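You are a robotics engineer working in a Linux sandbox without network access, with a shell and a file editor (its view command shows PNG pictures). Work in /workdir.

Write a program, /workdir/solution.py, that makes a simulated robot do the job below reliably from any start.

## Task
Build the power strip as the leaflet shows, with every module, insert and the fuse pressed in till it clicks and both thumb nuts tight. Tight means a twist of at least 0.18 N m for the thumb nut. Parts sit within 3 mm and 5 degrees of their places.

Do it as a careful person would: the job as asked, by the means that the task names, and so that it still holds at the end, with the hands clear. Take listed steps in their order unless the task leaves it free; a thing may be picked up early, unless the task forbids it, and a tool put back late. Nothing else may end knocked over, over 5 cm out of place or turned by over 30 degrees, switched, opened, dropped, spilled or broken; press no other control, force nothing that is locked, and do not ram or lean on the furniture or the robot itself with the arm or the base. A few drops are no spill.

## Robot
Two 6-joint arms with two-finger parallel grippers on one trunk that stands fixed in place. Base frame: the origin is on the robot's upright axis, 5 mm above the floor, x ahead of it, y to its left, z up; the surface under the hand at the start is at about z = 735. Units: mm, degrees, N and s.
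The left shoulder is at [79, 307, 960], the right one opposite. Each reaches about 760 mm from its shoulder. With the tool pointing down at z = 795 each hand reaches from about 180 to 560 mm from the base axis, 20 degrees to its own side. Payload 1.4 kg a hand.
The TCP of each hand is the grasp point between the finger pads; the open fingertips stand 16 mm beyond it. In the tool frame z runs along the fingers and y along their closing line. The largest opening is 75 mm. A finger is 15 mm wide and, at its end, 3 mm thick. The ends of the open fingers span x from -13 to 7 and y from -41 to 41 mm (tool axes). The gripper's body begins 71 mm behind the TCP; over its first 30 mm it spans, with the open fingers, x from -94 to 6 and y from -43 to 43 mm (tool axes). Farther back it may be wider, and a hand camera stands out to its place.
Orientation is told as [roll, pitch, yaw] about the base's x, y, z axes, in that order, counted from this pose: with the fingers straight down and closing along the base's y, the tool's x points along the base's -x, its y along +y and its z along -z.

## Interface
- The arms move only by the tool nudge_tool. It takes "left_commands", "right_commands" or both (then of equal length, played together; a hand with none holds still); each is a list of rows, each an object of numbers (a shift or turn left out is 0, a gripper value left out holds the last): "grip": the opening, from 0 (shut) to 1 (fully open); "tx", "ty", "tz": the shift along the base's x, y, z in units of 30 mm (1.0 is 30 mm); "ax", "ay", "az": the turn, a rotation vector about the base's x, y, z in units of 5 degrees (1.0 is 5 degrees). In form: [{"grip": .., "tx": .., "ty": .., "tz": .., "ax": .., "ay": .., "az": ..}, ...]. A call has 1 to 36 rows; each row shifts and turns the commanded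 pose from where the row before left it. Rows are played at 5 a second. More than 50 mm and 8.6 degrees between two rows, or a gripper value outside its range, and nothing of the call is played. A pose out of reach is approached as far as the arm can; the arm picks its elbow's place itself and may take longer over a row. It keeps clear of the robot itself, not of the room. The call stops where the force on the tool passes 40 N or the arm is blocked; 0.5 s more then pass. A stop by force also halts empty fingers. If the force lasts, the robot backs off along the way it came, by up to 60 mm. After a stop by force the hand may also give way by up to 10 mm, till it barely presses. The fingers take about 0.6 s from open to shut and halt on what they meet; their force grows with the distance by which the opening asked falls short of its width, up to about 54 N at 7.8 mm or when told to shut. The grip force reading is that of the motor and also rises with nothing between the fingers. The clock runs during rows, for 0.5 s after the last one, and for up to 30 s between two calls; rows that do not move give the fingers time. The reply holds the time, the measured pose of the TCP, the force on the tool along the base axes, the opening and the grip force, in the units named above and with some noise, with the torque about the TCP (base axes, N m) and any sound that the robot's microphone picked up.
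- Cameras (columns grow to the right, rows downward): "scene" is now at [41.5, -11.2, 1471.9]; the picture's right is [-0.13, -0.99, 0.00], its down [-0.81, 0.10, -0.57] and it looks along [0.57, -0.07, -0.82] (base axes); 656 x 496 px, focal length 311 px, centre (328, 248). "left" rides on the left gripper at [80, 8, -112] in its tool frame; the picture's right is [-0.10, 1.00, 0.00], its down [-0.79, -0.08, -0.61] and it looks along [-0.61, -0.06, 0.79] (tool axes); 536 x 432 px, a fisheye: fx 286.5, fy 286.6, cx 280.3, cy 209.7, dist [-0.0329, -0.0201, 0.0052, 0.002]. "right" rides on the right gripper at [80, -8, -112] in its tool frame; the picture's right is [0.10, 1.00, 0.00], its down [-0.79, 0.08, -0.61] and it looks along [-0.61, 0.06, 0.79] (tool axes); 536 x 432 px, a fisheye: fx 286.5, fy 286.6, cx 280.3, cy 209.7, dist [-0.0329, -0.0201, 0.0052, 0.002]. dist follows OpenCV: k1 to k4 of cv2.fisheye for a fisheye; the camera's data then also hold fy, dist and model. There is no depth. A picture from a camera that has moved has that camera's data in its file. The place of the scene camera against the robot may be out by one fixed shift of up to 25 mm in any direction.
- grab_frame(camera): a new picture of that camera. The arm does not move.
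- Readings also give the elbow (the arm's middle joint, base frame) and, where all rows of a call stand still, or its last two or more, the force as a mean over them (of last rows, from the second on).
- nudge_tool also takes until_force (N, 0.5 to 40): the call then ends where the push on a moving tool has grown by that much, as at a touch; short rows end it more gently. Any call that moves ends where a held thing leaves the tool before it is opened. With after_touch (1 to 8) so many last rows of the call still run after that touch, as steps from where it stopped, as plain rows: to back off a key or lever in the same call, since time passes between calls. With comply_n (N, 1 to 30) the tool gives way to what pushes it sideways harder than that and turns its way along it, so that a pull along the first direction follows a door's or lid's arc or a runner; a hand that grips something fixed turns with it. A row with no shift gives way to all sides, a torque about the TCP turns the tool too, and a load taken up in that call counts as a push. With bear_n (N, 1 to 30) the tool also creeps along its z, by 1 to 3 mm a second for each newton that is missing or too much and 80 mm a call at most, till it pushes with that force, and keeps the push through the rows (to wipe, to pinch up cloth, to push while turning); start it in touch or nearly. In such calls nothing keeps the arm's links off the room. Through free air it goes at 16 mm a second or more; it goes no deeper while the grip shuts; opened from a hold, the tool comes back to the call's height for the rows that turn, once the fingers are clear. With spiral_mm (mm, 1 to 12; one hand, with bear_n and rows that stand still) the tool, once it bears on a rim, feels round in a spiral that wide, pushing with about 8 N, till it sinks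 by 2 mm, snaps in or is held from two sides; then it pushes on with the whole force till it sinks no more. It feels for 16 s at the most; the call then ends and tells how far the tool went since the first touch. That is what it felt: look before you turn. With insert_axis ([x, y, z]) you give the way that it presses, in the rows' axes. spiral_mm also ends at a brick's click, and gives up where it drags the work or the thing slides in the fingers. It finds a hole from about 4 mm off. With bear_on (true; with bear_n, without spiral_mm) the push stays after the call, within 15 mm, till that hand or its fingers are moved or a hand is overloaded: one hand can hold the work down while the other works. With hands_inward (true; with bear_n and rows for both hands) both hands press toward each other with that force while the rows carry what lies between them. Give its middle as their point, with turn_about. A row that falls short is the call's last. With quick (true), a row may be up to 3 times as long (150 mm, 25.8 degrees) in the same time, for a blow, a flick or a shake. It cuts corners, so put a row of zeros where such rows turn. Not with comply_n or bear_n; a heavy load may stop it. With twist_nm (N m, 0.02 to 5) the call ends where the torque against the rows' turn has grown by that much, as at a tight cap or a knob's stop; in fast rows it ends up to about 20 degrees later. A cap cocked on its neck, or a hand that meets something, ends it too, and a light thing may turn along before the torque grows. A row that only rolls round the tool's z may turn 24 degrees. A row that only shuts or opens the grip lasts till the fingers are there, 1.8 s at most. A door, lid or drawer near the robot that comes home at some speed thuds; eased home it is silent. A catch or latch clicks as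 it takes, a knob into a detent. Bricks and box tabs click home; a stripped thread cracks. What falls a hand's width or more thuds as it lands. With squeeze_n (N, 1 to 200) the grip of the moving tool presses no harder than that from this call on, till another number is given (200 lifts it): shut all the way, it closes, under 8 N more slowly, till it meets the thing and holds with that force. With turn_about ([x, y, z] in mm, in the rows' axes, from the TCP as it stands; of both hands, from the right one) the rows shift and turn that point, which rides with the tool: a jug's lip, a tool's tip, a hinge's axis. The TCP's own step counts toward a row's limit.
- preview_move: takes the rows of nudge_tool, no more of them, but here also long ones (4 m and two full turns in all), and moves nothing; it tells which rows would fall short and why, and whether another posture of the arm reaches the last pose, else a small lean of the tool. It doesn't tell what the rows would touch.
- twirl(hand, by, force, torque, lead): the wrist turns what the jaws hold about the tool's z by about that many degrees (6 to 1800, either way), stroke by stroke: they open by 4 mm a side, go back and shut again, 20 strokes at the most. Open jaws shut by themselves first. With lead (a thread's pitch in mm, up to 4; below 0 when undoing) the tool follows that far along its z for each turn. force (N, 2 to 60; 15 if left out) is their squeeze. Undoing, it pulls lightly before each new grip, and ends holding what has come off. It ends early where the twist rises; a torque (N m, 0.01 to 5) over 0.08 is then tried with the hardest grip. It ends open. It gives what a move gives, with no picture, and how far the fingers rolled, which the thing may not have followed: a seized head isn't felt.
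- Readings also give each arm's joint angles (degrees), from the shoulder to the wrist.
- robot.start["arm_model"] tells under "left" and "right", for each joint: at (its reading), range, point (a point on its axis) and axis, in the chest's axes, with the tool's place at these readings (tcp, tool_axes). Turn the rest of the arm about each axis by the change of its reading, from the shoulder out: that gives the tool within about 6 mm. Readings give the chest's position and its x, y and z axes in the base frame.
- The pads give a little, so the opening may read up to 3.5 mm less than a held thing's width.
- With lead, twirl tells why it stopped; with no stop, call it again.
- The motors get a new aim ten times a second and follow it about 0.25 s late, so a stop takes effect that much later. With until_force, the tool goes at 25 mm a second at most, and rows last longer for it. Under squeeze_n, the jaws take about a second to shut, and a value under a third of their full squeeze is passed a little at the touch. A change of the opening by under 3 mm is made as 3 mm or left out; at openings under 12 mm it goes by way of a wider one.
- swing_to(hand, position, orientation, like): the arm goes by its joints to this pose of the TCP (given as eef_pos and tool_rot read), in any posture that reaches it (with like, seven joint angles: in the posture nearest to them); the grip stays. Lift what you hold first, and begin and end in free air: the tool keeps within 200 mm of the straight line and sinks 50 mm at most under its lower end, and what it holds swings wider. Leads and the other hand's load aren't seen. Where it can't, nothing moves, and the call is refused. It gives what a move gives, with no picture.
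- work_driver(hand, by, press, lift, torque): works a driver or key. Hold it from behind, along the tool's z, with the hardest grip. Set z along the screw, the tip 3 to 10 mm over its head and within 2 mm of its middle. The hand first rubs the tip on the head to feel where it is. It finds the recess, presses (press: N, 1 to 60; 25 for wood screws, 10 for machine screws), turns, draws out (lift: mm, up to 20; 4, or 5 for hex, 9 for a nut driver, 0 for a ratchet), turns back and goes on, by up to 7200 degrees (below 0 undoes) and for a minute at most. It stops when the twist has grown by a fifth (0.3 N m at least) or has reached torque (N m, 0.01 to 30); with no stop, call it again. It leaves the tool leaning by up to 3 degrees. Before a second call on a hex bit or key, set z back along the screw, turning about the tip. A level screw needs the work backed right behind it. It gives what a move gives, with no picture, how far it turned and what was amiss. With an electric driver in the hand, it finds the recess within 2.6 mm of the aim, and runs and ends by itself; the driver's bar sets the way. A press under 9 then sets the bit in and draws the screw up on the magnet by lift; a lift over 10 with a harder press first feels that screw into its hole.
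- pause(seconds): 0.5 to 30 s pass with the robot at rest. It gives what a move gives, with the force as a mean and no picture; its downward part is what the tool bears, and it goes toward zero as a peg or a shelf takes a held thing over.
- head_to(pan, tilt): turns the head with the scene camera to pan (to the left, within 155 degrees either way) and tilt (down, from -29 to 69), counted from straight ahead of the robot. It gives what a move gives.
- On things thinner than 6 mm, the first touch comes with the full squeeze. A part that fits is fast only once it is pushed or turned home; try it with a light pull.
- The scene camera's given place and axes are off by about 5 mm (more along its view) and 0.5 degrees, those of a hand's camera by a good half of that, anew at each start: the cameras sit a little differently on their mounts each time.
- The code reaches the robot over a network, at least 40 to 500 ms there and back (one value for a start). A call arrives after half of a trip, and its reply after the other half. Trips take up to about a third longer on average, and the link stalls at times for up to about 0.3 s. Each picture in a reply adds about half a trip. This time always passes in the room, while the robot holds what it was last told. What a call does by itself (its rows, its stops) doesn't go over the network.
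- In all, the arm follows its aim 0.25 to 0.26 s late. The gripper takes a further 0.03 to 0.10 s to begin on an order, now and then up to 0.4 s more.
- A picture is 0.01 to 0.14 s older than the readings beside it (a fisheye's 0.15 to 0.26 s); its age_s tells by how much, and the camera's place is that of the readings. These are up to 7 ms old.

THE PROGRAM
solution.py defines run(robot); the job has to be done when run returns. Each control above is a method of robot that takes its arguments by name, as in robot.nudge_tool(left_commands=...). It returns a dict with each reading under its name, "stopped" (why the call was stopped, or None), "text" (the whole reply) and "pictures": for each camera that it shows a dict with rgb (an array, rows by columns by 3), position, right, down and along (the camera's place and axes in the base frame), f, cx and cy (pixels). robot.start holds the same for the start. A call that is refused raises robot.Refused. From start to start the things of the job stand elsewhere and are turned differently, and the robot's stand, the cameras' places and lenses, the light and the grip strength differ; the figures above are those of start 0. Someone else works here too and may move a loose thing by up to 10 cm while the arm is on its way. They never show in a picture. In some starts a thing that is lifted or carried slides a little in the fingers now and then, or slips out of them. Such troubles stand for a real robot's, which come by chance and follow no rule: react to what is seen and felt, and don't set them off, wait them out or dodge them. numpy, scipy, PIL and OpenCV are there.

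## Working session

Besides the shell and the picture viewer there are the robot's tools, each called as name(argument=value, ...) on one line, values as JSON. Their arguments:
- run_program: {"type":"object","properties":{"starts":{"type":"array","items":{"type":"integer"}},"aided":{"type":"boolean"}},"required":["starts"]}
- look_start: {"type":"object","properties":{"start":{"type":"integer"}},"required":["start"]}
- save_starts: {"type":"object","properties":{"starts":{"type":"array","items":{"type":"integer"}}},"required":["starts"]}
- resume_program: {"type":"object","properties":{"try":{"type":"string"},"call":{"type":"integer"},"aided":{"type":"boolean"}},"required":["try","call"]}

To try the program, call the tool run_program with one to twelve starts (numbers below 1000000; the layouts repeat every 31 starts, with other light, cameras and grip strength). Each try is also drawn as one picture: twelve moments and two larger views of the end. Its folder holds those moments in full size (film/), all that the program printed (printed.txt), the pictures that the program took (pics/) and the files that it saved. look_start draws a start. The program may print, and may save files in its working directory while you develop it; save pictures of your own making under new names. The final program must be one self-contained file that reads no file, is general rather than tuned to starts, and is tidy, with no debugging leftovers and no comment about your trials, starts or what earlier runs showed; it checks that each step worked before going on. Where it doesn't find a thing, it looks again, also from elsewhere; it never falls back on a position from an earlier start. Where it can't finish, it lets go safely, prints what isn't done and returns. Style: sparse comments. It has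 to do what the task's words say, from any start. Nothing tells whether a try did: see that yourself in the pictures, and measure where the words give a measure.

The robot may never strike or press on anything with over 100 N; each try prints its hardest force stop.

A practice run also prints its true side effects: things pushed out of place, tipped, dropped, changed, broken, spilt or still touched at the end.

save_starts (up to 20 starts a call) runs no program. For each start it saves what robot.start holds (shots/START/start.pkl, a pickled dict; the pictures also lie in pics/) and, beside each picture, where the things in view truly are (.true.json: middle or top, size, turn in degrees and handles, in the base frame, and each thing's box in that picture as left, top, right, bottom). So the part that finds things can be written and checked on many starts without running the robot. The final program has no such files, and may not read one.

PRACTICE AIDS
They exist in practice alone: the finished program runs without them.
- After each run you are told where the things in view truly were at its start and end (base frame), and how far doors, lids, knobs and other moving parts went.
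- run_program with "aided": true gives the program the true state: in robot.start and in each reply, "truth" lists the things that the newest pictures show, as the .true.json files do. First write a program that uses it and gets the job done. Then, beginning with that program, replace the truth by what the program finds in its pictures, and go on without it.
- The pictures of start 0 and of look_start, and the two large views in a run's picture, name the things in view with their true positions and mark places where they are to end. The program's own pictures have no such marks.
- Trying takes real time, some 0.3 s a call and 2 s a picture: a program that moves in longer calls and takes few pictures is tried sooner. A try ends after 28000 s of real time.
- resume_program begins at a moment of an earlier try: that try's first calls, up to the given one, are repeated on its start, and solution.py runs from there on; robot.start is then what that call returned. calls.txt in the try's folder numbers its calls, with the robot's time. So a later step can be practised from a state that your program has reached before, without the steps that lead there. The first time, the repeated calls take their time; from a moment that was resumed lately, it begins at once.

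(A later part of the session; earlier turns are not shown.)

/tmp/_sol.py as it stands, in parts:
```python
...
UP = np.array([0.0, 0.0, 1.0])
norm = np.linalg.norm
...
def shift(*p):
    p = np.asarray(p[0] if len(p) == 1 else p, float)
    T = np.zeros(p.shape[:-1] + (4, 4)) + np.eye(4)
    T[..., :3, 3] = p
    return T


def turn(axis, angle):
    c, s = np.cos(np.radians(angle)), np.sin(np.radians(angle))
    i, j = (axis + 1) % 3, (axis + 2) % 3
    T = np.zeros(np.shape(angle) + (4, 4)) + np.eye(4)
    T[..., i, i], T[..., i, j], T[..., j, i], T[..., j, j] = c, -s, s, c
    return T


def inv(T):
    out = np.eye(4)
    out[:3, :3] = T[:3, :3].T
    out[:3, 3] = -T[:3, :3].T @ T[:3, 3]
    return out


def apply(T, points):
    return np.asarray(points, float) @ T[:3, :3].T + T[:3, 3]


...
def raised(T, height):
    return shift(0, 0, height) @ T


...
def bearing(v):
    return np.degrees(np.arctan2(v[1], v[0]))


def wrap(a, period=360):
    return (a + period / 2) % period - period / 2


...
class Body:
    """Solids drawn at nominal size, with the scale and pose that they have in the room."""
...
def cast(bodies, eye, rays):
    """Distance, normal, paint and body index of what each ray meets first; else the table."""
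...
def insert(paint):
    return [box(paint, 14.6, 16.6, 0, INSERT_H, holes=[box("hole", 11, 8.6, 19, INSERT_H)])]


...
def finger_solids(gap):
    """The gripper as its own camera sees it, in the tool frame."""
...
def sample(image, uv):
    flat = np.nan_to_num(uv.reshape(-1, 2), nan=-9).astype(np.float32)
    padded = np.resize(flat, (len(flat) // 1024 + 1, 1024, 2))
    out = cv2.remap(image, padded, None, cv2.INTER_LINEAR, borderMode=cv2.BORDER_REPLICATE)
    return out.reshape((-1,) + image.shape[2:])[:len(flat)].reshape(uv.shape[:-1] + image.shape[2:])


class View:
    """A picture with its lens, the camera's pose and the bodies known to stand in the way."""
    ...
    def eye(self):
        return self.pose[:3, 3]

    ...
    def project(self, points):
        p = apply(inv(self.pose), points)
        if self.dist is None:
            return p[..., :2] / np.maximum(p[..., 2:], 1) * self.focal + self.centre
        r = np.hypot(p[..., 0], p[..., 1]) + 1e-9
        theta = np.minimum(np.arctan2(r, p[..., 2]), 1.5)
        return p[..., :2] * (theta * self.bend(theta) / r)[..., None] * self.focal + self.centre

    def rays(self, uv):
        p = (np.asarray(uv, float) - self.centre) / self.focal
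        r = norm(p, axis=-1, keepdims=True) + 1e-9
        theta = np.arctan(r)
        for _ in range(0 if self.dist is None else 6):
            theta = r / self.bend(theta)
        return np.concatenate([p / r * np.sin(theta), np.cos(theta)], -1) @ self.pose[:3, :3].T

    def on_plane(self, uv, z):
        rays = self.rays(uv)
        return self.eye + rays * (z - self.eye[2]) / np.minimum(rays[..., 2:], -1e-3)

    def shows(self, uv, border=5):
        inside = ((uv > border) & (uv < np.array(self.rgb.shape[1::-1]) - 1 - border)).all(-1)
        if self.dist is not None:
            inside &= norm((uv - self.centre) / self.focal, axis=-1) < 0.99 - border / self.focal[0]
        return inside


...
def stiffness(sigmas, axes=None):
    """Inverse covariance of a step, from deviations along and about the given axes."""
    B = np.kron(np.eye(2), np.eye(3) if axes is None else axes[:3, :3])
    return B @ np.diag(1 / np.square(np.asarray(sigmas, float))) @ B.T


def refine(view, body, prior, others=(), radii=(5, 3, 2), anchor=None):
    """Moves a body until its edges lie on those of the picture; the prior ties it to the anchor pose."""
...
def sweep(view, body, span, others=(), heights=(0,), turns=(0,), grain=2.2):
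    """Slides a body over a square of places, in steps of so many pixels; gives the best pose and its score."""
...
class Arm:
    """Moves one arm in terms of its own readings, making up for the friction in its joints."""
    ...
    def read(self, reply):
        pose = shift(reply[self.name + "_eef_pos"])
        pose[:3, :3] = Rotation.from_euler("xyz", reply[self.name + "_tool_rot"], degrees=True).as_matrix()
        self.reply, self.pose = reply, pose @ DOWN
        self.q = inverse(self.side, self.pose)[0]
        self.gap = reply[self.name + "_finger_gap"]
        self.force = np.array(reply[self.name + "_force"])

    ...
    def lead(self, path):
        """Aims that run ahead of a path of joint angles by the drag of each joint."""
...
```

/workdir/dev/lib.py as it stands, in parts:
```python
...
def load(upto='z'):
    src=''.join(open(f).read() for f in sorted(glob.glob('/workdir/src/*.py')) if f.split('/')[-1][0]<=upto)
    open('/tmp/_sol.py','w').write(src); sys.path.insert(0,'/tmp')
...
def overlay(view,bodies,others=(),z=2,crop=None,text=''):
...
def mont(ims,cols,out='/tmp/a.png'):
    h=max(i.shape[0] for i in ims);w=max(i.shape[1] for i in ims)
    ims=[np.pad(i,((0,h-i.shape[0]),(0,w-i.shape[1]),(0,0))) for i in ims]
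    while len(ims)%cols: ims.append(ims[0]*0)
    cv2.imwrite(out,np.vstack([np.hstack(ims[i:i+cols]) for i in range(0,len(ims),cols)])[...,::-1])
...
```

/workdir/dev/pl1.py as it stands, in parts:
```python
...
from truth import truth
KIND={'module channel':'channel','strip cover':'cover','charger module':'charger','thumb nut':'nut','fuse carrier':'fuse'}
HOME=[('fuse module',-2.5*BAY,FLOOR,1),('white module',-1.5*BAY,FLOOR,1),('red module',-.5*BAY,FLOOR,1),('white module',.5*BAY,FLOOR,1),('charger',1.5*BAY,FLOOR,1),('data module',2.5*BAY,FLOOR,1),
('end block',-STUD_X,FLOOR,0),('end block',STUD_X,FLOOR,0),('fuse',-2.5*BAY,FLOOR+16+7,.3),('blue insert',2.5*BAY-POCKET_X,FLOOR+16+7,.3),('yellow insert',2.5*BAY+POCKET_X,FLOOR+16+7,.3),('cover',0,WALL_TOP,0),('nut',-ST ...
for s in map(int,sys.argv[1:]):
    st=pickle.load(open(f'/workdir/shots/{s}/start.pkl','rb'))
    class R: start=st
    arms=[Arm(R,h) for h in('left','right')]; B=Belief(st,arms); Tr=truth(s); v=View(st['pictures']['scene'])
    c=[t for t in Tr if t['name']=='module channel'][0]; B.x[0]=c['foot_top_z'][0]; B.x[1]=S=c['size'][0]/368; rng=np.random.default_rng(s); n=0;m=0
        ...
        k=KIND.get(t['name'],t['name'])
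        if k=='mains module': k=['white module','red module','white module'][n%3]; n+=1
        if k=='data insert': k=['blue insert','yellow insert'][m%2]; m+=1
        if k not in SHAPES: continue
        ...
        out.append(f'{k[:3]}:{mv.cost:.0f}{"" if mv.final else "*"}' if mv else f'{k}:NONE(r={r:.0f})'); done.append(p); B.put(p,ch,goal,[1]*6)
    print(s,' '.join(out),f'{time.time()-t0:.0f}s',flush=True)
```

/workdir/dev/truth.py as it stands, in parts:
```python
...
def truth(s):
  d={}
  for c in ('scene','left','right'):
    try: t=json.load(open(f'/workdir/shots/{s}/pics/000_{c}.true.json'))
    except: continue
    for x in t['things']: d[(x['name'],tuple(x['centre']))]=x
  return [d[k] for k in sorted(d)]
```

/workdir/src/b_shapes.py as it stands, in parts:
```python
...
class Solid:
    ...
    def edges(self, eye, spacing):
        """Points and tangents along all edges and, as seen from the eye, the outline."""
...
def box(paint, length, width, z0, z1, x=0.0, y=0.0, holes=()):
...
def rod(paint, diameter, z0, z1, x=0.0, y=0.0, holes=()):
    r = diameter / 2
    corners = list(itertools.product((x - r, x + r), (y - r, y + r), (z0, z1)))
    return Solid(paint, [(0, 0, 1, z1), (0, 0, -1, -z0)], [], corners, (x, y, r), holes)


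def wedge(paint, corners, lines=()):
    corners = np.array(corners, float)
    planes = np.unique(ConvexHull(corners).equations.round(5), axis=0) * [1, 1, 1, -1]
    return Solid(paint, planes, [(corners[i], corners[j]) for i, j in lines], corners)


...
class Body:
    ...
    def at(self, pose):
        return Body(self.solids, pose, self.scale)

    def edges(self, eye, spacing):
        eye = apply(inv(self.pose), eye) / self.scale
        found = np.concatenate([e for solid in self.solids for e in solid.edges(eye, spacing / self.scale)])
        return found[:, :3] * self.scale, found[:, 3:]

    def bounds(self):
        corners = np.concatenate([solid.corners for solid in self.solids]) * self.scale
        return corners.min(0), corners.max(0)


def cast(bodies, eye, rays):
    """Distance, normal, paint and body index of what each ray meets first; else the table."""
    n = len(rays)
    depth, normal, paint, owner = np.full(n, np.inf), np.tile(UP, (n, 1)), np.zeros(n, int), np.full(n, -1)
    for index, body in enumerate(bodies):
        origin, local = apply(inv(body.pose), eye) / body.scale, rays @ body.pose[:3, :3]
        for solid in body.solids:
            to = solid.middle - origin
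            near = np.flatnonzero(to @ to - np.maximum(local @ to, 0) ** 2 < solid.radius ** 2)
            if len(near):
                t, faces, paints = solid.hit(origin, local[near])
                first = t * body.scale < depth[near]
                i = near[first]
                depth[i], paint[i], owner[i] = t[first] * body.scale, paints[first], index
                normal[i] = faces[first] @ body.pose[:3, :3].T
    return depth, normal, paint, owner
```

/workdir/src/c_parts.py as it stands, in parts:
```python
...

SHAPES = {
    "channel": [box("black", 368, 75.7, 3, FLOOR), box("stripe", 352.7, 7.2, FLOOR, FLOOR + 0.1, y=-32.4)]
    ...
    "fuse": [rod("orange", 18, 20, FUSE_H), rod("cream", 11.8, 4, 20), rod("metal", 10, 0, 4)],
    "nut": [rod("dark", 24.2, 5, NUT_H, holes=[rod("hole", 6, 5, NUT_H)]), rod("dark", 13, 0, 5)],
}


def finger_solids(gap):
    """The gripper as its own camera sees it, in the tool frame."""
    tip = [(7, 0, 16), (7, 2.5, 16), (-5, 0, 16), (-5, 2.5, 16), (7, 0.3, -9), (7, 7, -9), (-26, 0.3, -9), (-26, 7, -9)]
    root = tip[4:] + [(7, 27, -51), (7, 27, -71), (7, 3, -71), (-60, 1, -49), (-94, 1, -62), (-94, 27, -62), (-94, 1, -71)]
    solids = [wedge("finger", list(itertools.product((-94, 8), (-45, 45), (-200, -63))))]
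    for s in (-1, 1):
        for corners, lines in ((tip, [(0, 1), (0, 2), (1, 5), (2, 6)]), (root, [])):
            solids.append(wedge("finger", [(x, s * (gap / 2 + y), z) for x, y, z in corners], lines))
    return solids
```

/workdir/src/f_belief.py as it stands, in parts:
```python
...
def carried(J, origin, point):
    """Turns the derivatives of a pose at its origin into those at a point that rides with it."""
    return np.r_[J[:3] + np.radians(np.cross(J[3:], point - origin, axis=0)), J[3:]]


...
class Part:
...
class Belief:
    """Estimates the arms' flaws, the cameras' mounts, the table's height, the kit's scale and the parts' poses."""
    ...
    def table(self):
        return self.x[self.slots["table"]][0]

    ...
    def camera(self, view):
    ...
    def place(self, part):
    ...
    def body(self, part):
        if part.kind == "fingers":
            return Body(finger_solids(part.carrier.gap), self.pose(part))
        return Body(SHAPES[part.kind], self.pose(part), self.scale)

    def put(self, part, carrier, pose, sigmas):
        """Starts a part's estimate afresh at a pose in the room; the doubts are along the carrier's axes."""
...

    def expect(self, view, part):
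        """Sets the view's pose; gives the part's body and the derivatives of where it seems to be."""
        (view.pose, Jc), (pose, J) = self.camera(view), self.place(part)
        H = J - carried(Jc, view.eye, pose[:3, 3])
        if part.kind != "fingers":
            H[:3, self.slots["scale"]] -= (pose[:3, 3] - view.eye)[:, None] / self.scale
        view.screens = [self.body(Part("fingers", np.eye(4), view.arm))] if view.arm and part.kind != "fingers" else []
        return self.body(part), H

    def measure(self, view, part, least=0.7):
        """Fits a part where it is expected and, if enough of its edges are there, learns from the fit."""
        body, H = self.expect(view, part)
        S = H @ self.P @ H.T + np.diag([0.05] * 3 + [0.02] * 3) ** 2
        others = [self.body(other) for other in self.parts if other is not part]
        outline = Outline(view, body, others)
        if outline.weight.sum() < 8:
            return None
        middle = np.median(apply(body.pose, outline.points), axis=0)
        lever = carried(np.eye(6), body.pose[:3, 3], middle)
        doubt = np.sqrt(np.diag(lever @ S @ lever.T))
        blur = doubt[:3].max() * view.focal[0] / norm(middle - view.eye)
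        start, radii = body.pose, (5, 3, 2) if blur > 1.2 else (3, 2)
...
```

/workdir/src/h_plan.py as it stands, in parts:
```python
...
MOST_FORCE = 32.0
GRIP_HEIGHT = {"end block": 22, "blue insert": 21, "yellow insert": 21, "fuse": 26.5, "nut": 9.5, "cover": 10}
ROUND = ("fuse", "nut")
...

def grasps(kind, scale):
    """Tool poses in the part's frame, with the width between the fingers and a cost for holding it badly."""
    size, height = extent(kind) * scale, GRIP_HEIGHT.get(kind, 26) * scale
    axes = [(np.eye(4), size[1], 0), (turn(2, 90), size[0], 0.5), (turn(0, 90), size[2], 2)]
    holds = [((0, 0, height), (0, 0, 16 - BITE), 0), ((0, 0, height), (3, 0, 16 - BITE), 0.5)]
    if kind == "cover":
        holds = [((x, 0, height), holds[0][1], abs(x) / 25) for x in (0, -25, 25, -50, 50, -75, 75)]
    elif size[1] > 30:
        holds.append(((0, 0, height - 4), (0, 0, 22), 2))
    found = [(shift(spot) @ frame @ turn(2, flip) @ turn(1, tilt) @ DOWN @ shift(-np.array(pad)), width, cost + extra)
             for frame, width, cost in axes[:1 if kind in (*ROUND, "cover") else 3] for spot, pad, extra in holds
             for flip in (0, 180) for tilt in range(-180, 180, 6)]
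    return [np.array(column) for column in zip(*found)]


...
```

View /tmp/a.png

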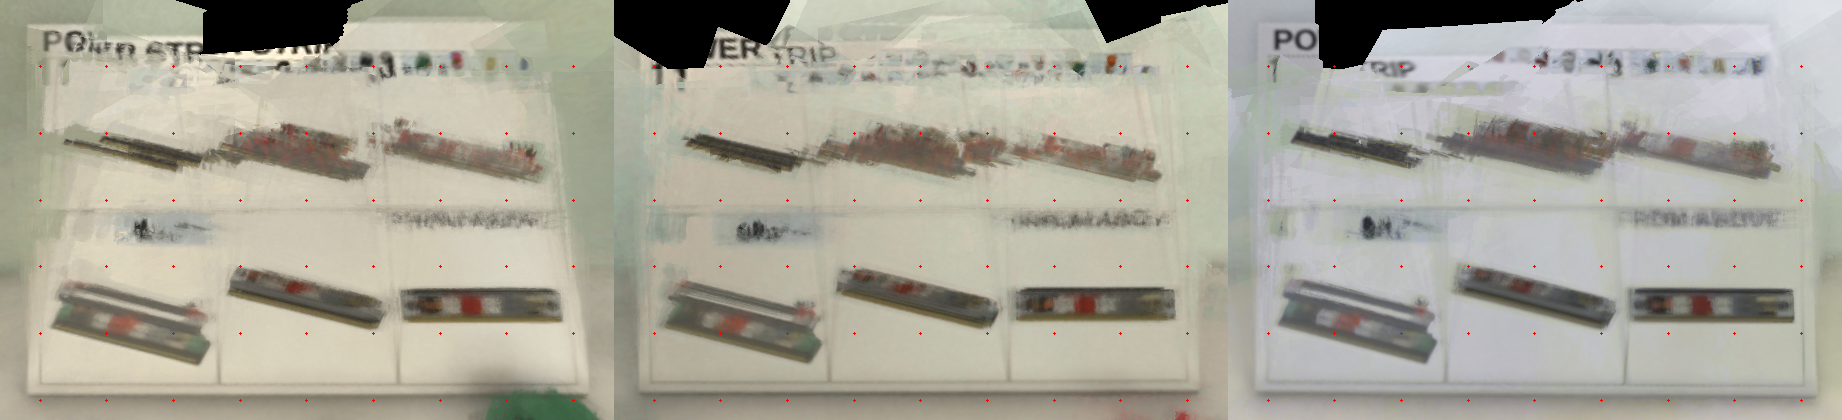

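```bash
cd /workdir && cat > /tmp/t.py <<'EOF'
import sys; sys.path.insert(0,'/workdir/dev')
from lib import *
s,(x,y,yaw)=14,(676,-49,-93)
D=pickle.load(open(f'/workdir/dev/cal{s}.pkl','rb')); V=[]
for o in D[::2]:
    v=View(o['pic']); v.pose=o['Tt']@o['m']; u=np.stack(np.meshgrid(np.arange(0,536,4.),np.arange(0,432,4.)),-1)
    ok=(cast([Body(finger_solids(75),o['Tt'])],v.eye,v.rays(u).reshape(-1,3))[3].reshape(u.shape[:2])<0)&v.shows(u)
    v.rgb[cv2.resize(cv2.erode(ok.astype('uint8'),np.ones((7,7))),(536,432))==0]=np.nan; V.append(v)
def mosaic(ang,d,st):
    F=shift(x,y,D[0]['TC'][2,3]-3)@turn(2,yaw)@shift(0,-96.5+d,0)@turn(0,ang)
    a,b=np.meshgrid(np.arange(-230,230,st),np.arange(320,-15,-st)); P=apply(F,np.stack([a,b,0*a],-1))
    return np.array([sample(v.rgb,v.project(P)) for v in V])
R={(a,d):np.nanmean(np.nanstd(mosaic(a,d,4)[:,5:-5,6:-6],0)) for a in(56,58,60,62,64) for d in(-4,0,4,8)}
k=min(R,key=R.get); print(k,R[k])
im=np.nan_to_num(np.nanmedian(mosaic(*k,.5),0)*1.5).clip(0,255).astype('uint8').copy()
for X in range(-200,201,50):
    for Y in range(0,301,50): cv2.circle(im,(int((X+230)/.5),int((320-Y)/.5)),2,(255,0,0),-1)
mont([im],1)
EOF
python3 /tmp/t.py 2>/dev/null
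```

```text
(60, -4) 11.680562
```

View /tmp/a.png

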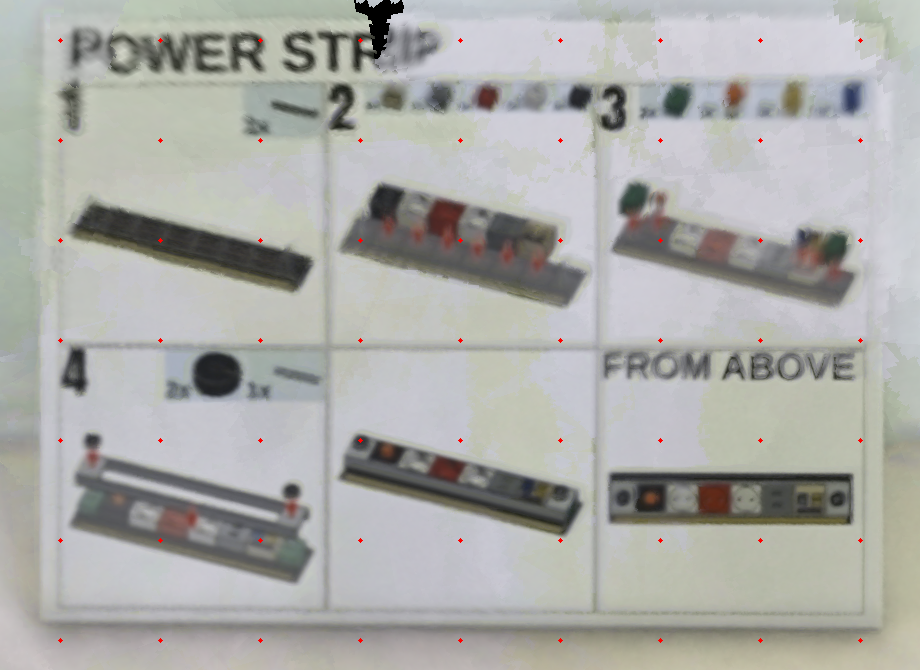

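```bash
cd /workdir
python3 - <<'EOF'
p='/workdir/src/c_parts.py'; s=open(p).read()
s=s.replace('''rod("dark", 13, 0, 5)],
}
''','''rod("dark", 13, 0, 5)],
    "leaflet": [box("metal", 420, 300, -4, 0, y=159), drawing(135.5, 71.5, 0), drawing(0, 78, -0.25),
                drawing(-134, 197, -0.25), rod("dark", 22, 0, 0.1, x=-121, y=133)],
}
UNSCALED, ROUND = ("fingers", "leaflet"), ("fuse", "nut")
LEAFLET_LEAN = 60


def extent(kind):
    return np.ptp(Body(SHAPES[kind], np.eye(4)).bounds(), axis=0)


def twins(kind):
    """The turns that leave a part as it is."""
    return turn(2, np.arange(0, 360, 15 if kind in ROUND else 360 if kind in ("data module", "channel") else 180))


def rests(kind, scale):
    """The ways in which a part can lie with its middle over the origin: upright, on its sides, upside down."""
    if kind in ("channel", "cover"):
        return [np.eye(4)]
    sides = [turn(1, 81 if kind == "fuse" else 90)] + ([] if kind in ROUND else [turn(0, 90), turn(1, -90), turn(0, -90)])
    corners = np.concatenate([solid.corners for solid in SHAPES[kind]]) * scale
    poses = [tilt @ shift(0, 0, -extent(kind)[2] * scale / 2) for tilt in (np.eye(4), *sides, turn(1, 180))]
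    return [raised(pose, -apply(pose, corners)[:, 2].min()) for pose in poses]
''')
s=s.replace('''SHAPES = {''','''def drawing(x, y, slant):
    corners = [(x + u, y + v + slant * u, z) for z in (0.1, 0) for u, v in ((-59, -12), (59, -12), (59, 12), (-59, 12))]
    return wedge("dark", corners, [(0, 1), (1, 2), (2, 3), (3, 0)])


SHAPES = {''')
open(p,'w').write(s)
p='/workdir/src/h_plan.py'; s=open(p).read()
a=s.index('ROUND = '); b=s.index('def grasps(')
open(p,'w').write(s[:a]+'\n\n'+s[b:])
p='/workdir/src/f_belief.py'; s=open(p).read()
s=s.replace('''        if part.kind == "fingers":
            return Body(finger_solids(part.carrier.gap), self.pose(part))
        return Body(SHAPES[part.kind], self.pose(part), self.scale)
''','''        solids = finger_solids(part.carrier.gap) if part.kind == "fingers" else SHAPES[part.kind]
        return Body(solids, self.pose(part), 1.0 if part.kind in UNSCALED else self.scale)

    def bodies(self, *without):
        return [self.body(part) for part in self.parts if part not in without]
''')
s=s.replace('''        (view.pose, Jc), (pose, J) = self.camera(view), self.place(part)
        H = J - carried(Jc, view.eye, pose[:3, 3])
        if part.kind != "fingers":
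''','''        Jc, (pose, J) = self.orient(view), self.place(part)
        H = J - carried(Jc, view.eye, pose[:3, 3])
        if part.kind == "fingers":
            view.screens = []
        if part.kind not in UNSCALED:
''')
s=s.replace('''        view.screens = [self.body(Part("fingers", np.eye(4), view.arm))] if view.arm and part.kind != "fingers" else []
''','')
s=s.replace('''    def expect(self, view, part):
        """Sets the view's pose; gives the part's body and the derivatives of where it seems to be."""
''','''    def orient(self, view):
        """Brings a view's pose up to date and gives its derivatives."""
        view.pose, J = self.camera(view)
        view.screens = [self.body(Part("fingers", np.eye(4), view.arm))] if view.arm else []
        return J

    def expect(self, view, part):
        """A part's body and the derivatives of where it seems to be in a view."""
''')
s=s.replace("others = [self.body(other) for other in self.parts if other is not part]","others = self.bodies(part)")
open(p,'w').write(s)
p='/workdir/src/b_shapes.py'; s=open(p).read()
s=s.replace('''    for index, body in enumerate(bodies):
        origin, local = apply(inv(body.pose), eye) / body.scale, rays @ body.pose[:3, :3]
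        for solid in body.solids:
            to = solid.middle - origin
''','''    for index, body in enumerate(bodies):
        origin, local = (eye - body.pose[:3, 3]) @ body.pose[:3, :3] / body.scale, rays @ body.pose[:3, :3]
        for solid in body.solids:
            to = solid.middle - origin
''')
open(p,'w').write(s)
EOF
cat > src/g_find.py <<'EOF'
# ---------------------------------------------------------------- finding things

# Ranges of hue, saturation and brightness, with the table as white of brightness 1.
ANY_HUE = (-999, 999)
DARK = (ANY_HUE, (-1, 0.4), (-1, 0.56))
LOOKS = {
    "channel": DARK, "fuse module": DARK, "nut": DARK, "charger": (ANY_HUE, (-1, 0.3), (0.36, 0.76)),
    "white module": (ANY_HUE, (-1, 0.2), (1.09, 9)), "red module": ((-35, 20), (0.45, 2), (0.25, 9)),
    "data module": ((10, 75), (0.12, 0.55), (0.5, 9)), "end block": ((85, 180), (0.22, 2), (0.15, 9)),
    "blue insert": ((190, 250), (0.38, 2), (0.3, 9)), "yellow insert": ((30, 70), (0.55, 2), (0.45, 9)),
    "fuse": ((0, 40), (0.5, 2), (0.5, 9)),
}
CELL = 2.5
GRID = np.stack(np.meshgrid(np.arange(120, 900, CELL), np.arange(-750, 750, CELL), 0, indexing="ij"), -1)[:, :, 0]


def blur(image, sigma):
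    return cv2.GaussianBlur(np.asarray(image, np.float32), (0, 0), sigma)


class Search:
    """Looks in one view for things that are not yet known."""

    def __init__(self, belief, view):
        self.belief, self.view = belief, view
        belief.orient(view)
        self.pixels = np.stack(np.meshgrid(*(np.arange(n) for n in view.rgb.shape[1::-1])), -1)
        spots, grey = view.on_plane(self.pixels, belief.table), view.tones[..., 0]
        usable = view.shows(self.pixels, 2) & ~self.covered(view.screens, 9)
        near = usable & (norm(spots[..., :2] - [430, 0], axis=-1) < (700 if view.arm else 260))
        near = near if near.any() else usable
        low, high = np.percentile(grey[near], (50, 80))
        tint = blur(view.rgb, 0.7) / np.median(view.rgb[near & (grey >= low) & (grey <= high)], axis=0)
        self.rough = blur(np.hypot(*np.gradient(np.log(grey + 10))), 0.8)
        calm = self.rough < 2 * np.percentile(self.rough[near], 30)
        plain = (usable & calm & (np.ptp(tint, axis=-1) < 0.12) & (np.abs(tint[..., 1] - 0.95) < 0.33))[..., None]
        spread = 30 if view.arm else 12
        self.tint = tint * (blur(plain, spread)[..., None] + 0.01) / (blur(tint * plain, spread) + 0.01)
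        self.hsv = cv2.cvtColor(self.tint.astype(np.float32), cv2.COLOR_RGB2HSV)
        self.usable, self.plain = usable, plain[..., 0]

    def covered(self, bodies, swell=3):
        """The pixels that show these bodies."""
        coarse = self.pixels[::2, ::2] + 0.5
        owner = cast(bodies, self.view.eye, self.view.rays(coarse).reshape(-1, 3))[3].reshape(coarse.shape[:2])
        mask = cv2.resize((owner >= 0).astype(np.uint8), self.pixels.shape[1::-1], interpolation=cv2.INTER_NEAREST)
        return cv2.dilate(mask, np.ones((swell, swell), np.uint8)) > 0

    def flat(self, image, height):
        """An image laid onto the grid, so high above the table."""
        uv = self.view.project(GRID + (self.belief.table + height) * UP)
        return sample(np.asarray(image, np.float32), uv) * self.view.shows(uv, 1)

    def likeness(self, kind):
        """For each pixel, from 0 to 1, how well it suits a kind of part."""
        if kind == "cover":
            return np.clip(self.rough / np.median(self.rough[self.plain]) / 3 - 0.5, 0, 1) * (self.hsv[..., 1] < 0.2)
        low, high = np.array(LOOKS[kind], np.float32).T
        hsv = self.hsv.copy()
        hsv[..., 0] = (hsv[..., 0] + 60) % 360 - 60
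        return np.clip(np.minimum(hsv - low, high - hsv) / [10, 0.08, 0.06] + 0.5, 0, 1).prod(-1)

    def leads(self, kind, most=5):
        """Likely places (x, y, yaw, score) for a kind of part, the best first."""
        self.belief.orient(self.view)
        length, width, height = extent(kind) * self.belief.scale
        long = length > 100
        image = self.flat(self.likeness(kind) * self.usable * ~self.covered(self.belief.bodies()), min(height, width) / 2 - 12 * long)
        if long:
            u, v = np.mgrid[-90:91, -90:91] * CELL
            yaws, responses = np.arange(0, 180, 3), []
            for c, s in zip(np.cos(np.radians(yaws)), np.sin(np.radians(yaws))):
                outside = np.maximum(np.abs(c * u + s * v) - length / 2, np.abs(c * v - s * u) - width / 2 - 3)
                core, ring = (outside < 0) & (outside > -20), (outside > 4) & (outside < 16)
                responses.append(cv2.filter2D(image, -1, core / core.sum() - ring / ring.sum()))
            response, yaw = np.max(responses, 0), yaws[np.argmax(responses, 0)]
        else:
            radius = (length * width * height) ** (1 / 3) / 2 / CELL
            response = blur(image, 0.7 * radius) - blur(image, 1.4 * radius)
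            yaw = 0 * response
        peaks = (response == ndimage.maximum_filter(response, int(width / CELL) + 4)) & (response > 0.07)
        found = np.c_[GRID[peaks][:, :2], yaw[peaks], response[peaks]]
        return found[np.argsort(-found[:, 3])[:most]]

    def best_fit(self, kind, poses, span, variants=(np.eye(4),)):
        """Tries a part at all these poses, each slid by up to span; gives the fit that explains most edges."""
        view, others = self.view, self.belief.bodies()
        body = Body(SHAPES[kind], None, 1.0 if kind in UNSCALED else self.belief.scale)
        prior = stiffness([8, 8, 0.5, 0.3, 0.3, 15] if view.arm else [15, 15, 4, 0.2, 0.2, 5])
        swept = sorted((sweep(view, body.at(pose), span, others) for pose in poses), key=lambda found: -found[1])

        def best(starts, radii):
            fits = [refine(view, body.at(pose), prior, others, radii) for pose in starts]
            return max(fits, key=lambda fit: fit.count * (1.7 - 0.7 / max(fit.share, 0.42)))

        pose = best([pose for pose, _ in swept[:4]], (5, 3, 2)).pose
        middle = shift(apply(pose, np.mean(body.bounds(), axis=0)))
        return best([middle @ variant @ inv(middle) @ pose for variant in variants], (4, 2))

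    def identify(self, kind, lead, ways):
        """The pose of a part that lies near a lead in one of these ways, if it is there."""
        long = extent(kind)[0] > 100
        poses = []
        for rest in ways:
            upright = abs(rest[2, 2]) > 0.9
            yaws = (-2, 0, 2) if long else (0,) if kind in ROUND and upright else range(0, 360 if kind == "fuse" else 180, 12)
            poses += [shift(*lead[:2], self.belief.table) @ turn(2, lead[2] + yaw) @ rest for yaw in yaws]
        fit = self.best_fit(kind, poses, 22 if long else 5 + extent(kind)[1] / 4, turn(2, range(0, 360, 180 if long else 90)))
        fit.colour = self.colouring(kind, fit.pose)
        return fit

    def colouring(self, kind, pose):
        """How much more a part's colour shows inside its outline than just around it."""
        body = Body(SHAPES[kind][:1 if kind == "fuse" else None], pose, self.belief.scale)
        free, like = self.usable & ~self.covered(self.belief.bodies()), self.likeness(kind)
        inside = self.covered([body], 1)
        away = ndimage.distance_transform_edt(~inside)
        inner, outer = like[inside & free], like[(away > 2) & (away < 7) & free]
        return inner.sum() / (len(inner) + 1) - outer.sum() / (len(outer) + 1)

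    def leaflet(self, channel):
        """The pose of the leaflet, which stands somewhere behind the channel."""
        yaw = wrap(bearing(channel[:3, 0]) + 90, 180) - 90
        poses = [shift(channel[:3, 3]) @ turn(2, yaw) @ shift(x, y, 0) @ turn(2, skew) @ turn(0, LEAFLET_LEAN)
                 for x in (-120, 0, 120) for y in (100, 220) for skew in range(-20, 21, 4)]
        return self.best_fit("leaflet", poses, 65)


EOF
cat > dev/sv1.py <<'EOF'
import sys; sys.path.insert(0,'/workdir/dev')
from lib import *
from truth import truth
TN={'channel':'module channel','cover':'strip cover','charger':'charger module','nut':'thumb nut','fuse':'fuse carrier','white module':'mains module','red module':'mains module','blue insert':'data insert','yellow insert':'data insert'}
ims=[]
for s in map(int,sys.argv[1:]):
    st=pickle.load(open(f'/workdir/shots/{s}/start.pkl','rb')); t0=time.time()
    class R: start=st
    arms=[Arm(R,h) for h in('left','right')]; B=Belief(st,arms); Tr=truth(s); v=View(st['pictures']['scene']); S=Search(B,v); out=[]
    def err(k,xy): return min([norm(np.array(t['centre'][:2])-xy) for t in Tr if t['name']==TN.get(k,k)]+[999])
    for k in('channel','leaflet','cover'):
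        f=S.leaflet(B.pose(B.parts[0])) if k=='leaflet' else S.identify(k,S.leads(k)[0],rests(k,1))
        p=Part(k,None); B.put(p,None,raised(f.pose,B.table-f.pose[2,3]),[15,15,.05,.05,.05,4]); g=B.measure(v,p,.4)
        out.append(f'{k[:3]} {f.share:.2f}/{g.share:.2f} e{err(k,B.pose(p)[:2,3]):.0f} y{bearing(B.pose(p)[:3,0]):.0f}')
    for k in list(LOOKS)[1:]:
        out.append(k[:3]+':'+','.join(f'{l[3]*100:.0f}'+('+' if err(k,l[:2])<32 else '') for l in S.leads(k,4)))
    print(s,' '.join(out),f'{time.time()-t0:.0f}s'); ims.append(overlay(v,B.bodies(),z=1.3,crop=(100,60,560,360)))
mont(ims,3)
EOF
export OMP_NUM_THREADS=1; python3 dev/sv1.py 0 4 7 10 16 20
```

```text
0 cha 0.84/0.95 e9 y81 lea 0.88/0.88 e999 y-103 cov 0.44/0.35 e362 y81 fus:38,32,31,29 nut:46+,46+,37,33 cha:36,35+,33,32 whi:39,39,33,31 red:45+,44 dat:45+,40,13,12 end:45+,44+ blu:43+ yel:44+,9 fus:28,28,27,26 3s
4 cha 0.85/0.93 e17 y106 lea 0.90/0.92 e999 y-84 cov 0.47/0.41 e949 y-90 fus:41+,34,32,26 nut:46+,45+,38,30 cha:42+,36,35,33 whi:34,30,29,26 red:44+,43,10 dat:41,34+,28,25 end:45+,42+ blu:44+ yel:39+ fus:28+,7 2s
7 cha 0.84/0.95 e23 y72 lea 0.64/0.83 e999 y-100 cov 0.51/0.51 e359 y79 fus:37+,35,34,30 nut:43+,39,39,35 cha:41+,40,38,35 whi:37,35,32,25 red:42+,36 dat:41,39+,29,17 end:44+ blu:44+ yel:45+ fus:34,34 2s
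10 cha 0.84/0.92 e17 y73 lea 0.77/0.86 e999 y-101 cov 0.62/0.58 e176 y-102 fus:45+,37,34,31 nut:44+,44+,39,37 cha:38+,32,32,31 whi:34,33,29,28 red:45+,40,12 dat:45+,44,35,28 end:46+,44+ blu:44+ yel:22+ fus:30,28,28,27+ 2s
16 cha 0.72/0.93 e15 y-104 lea 0.87/0.93 e999 y-100 cov 0.51/0.44 e399 y177 fus:42,40,39,35 nut:46+,46+,37,34 cha:40+,38,34,32 whi:31,29,28,24 red:35 dat:45,31+,26,23 end:45+,44+ blu:43+ yel:45+ fus: 2s
20 cha 0.63/0.94 e5 y82 lea 0.95/0.96 e999 y-101 cov 0.52/0.43 e414 y-0 fus:42+,35,29,27 nut:46+,46+,38,36 cha:41,39,34,34+ whi:38,36,33,33 red:40 dat:43,37,35+,14 end:46+,43+ blu:42+ yel:44+ fus:29,28,26,26+ 2s
```

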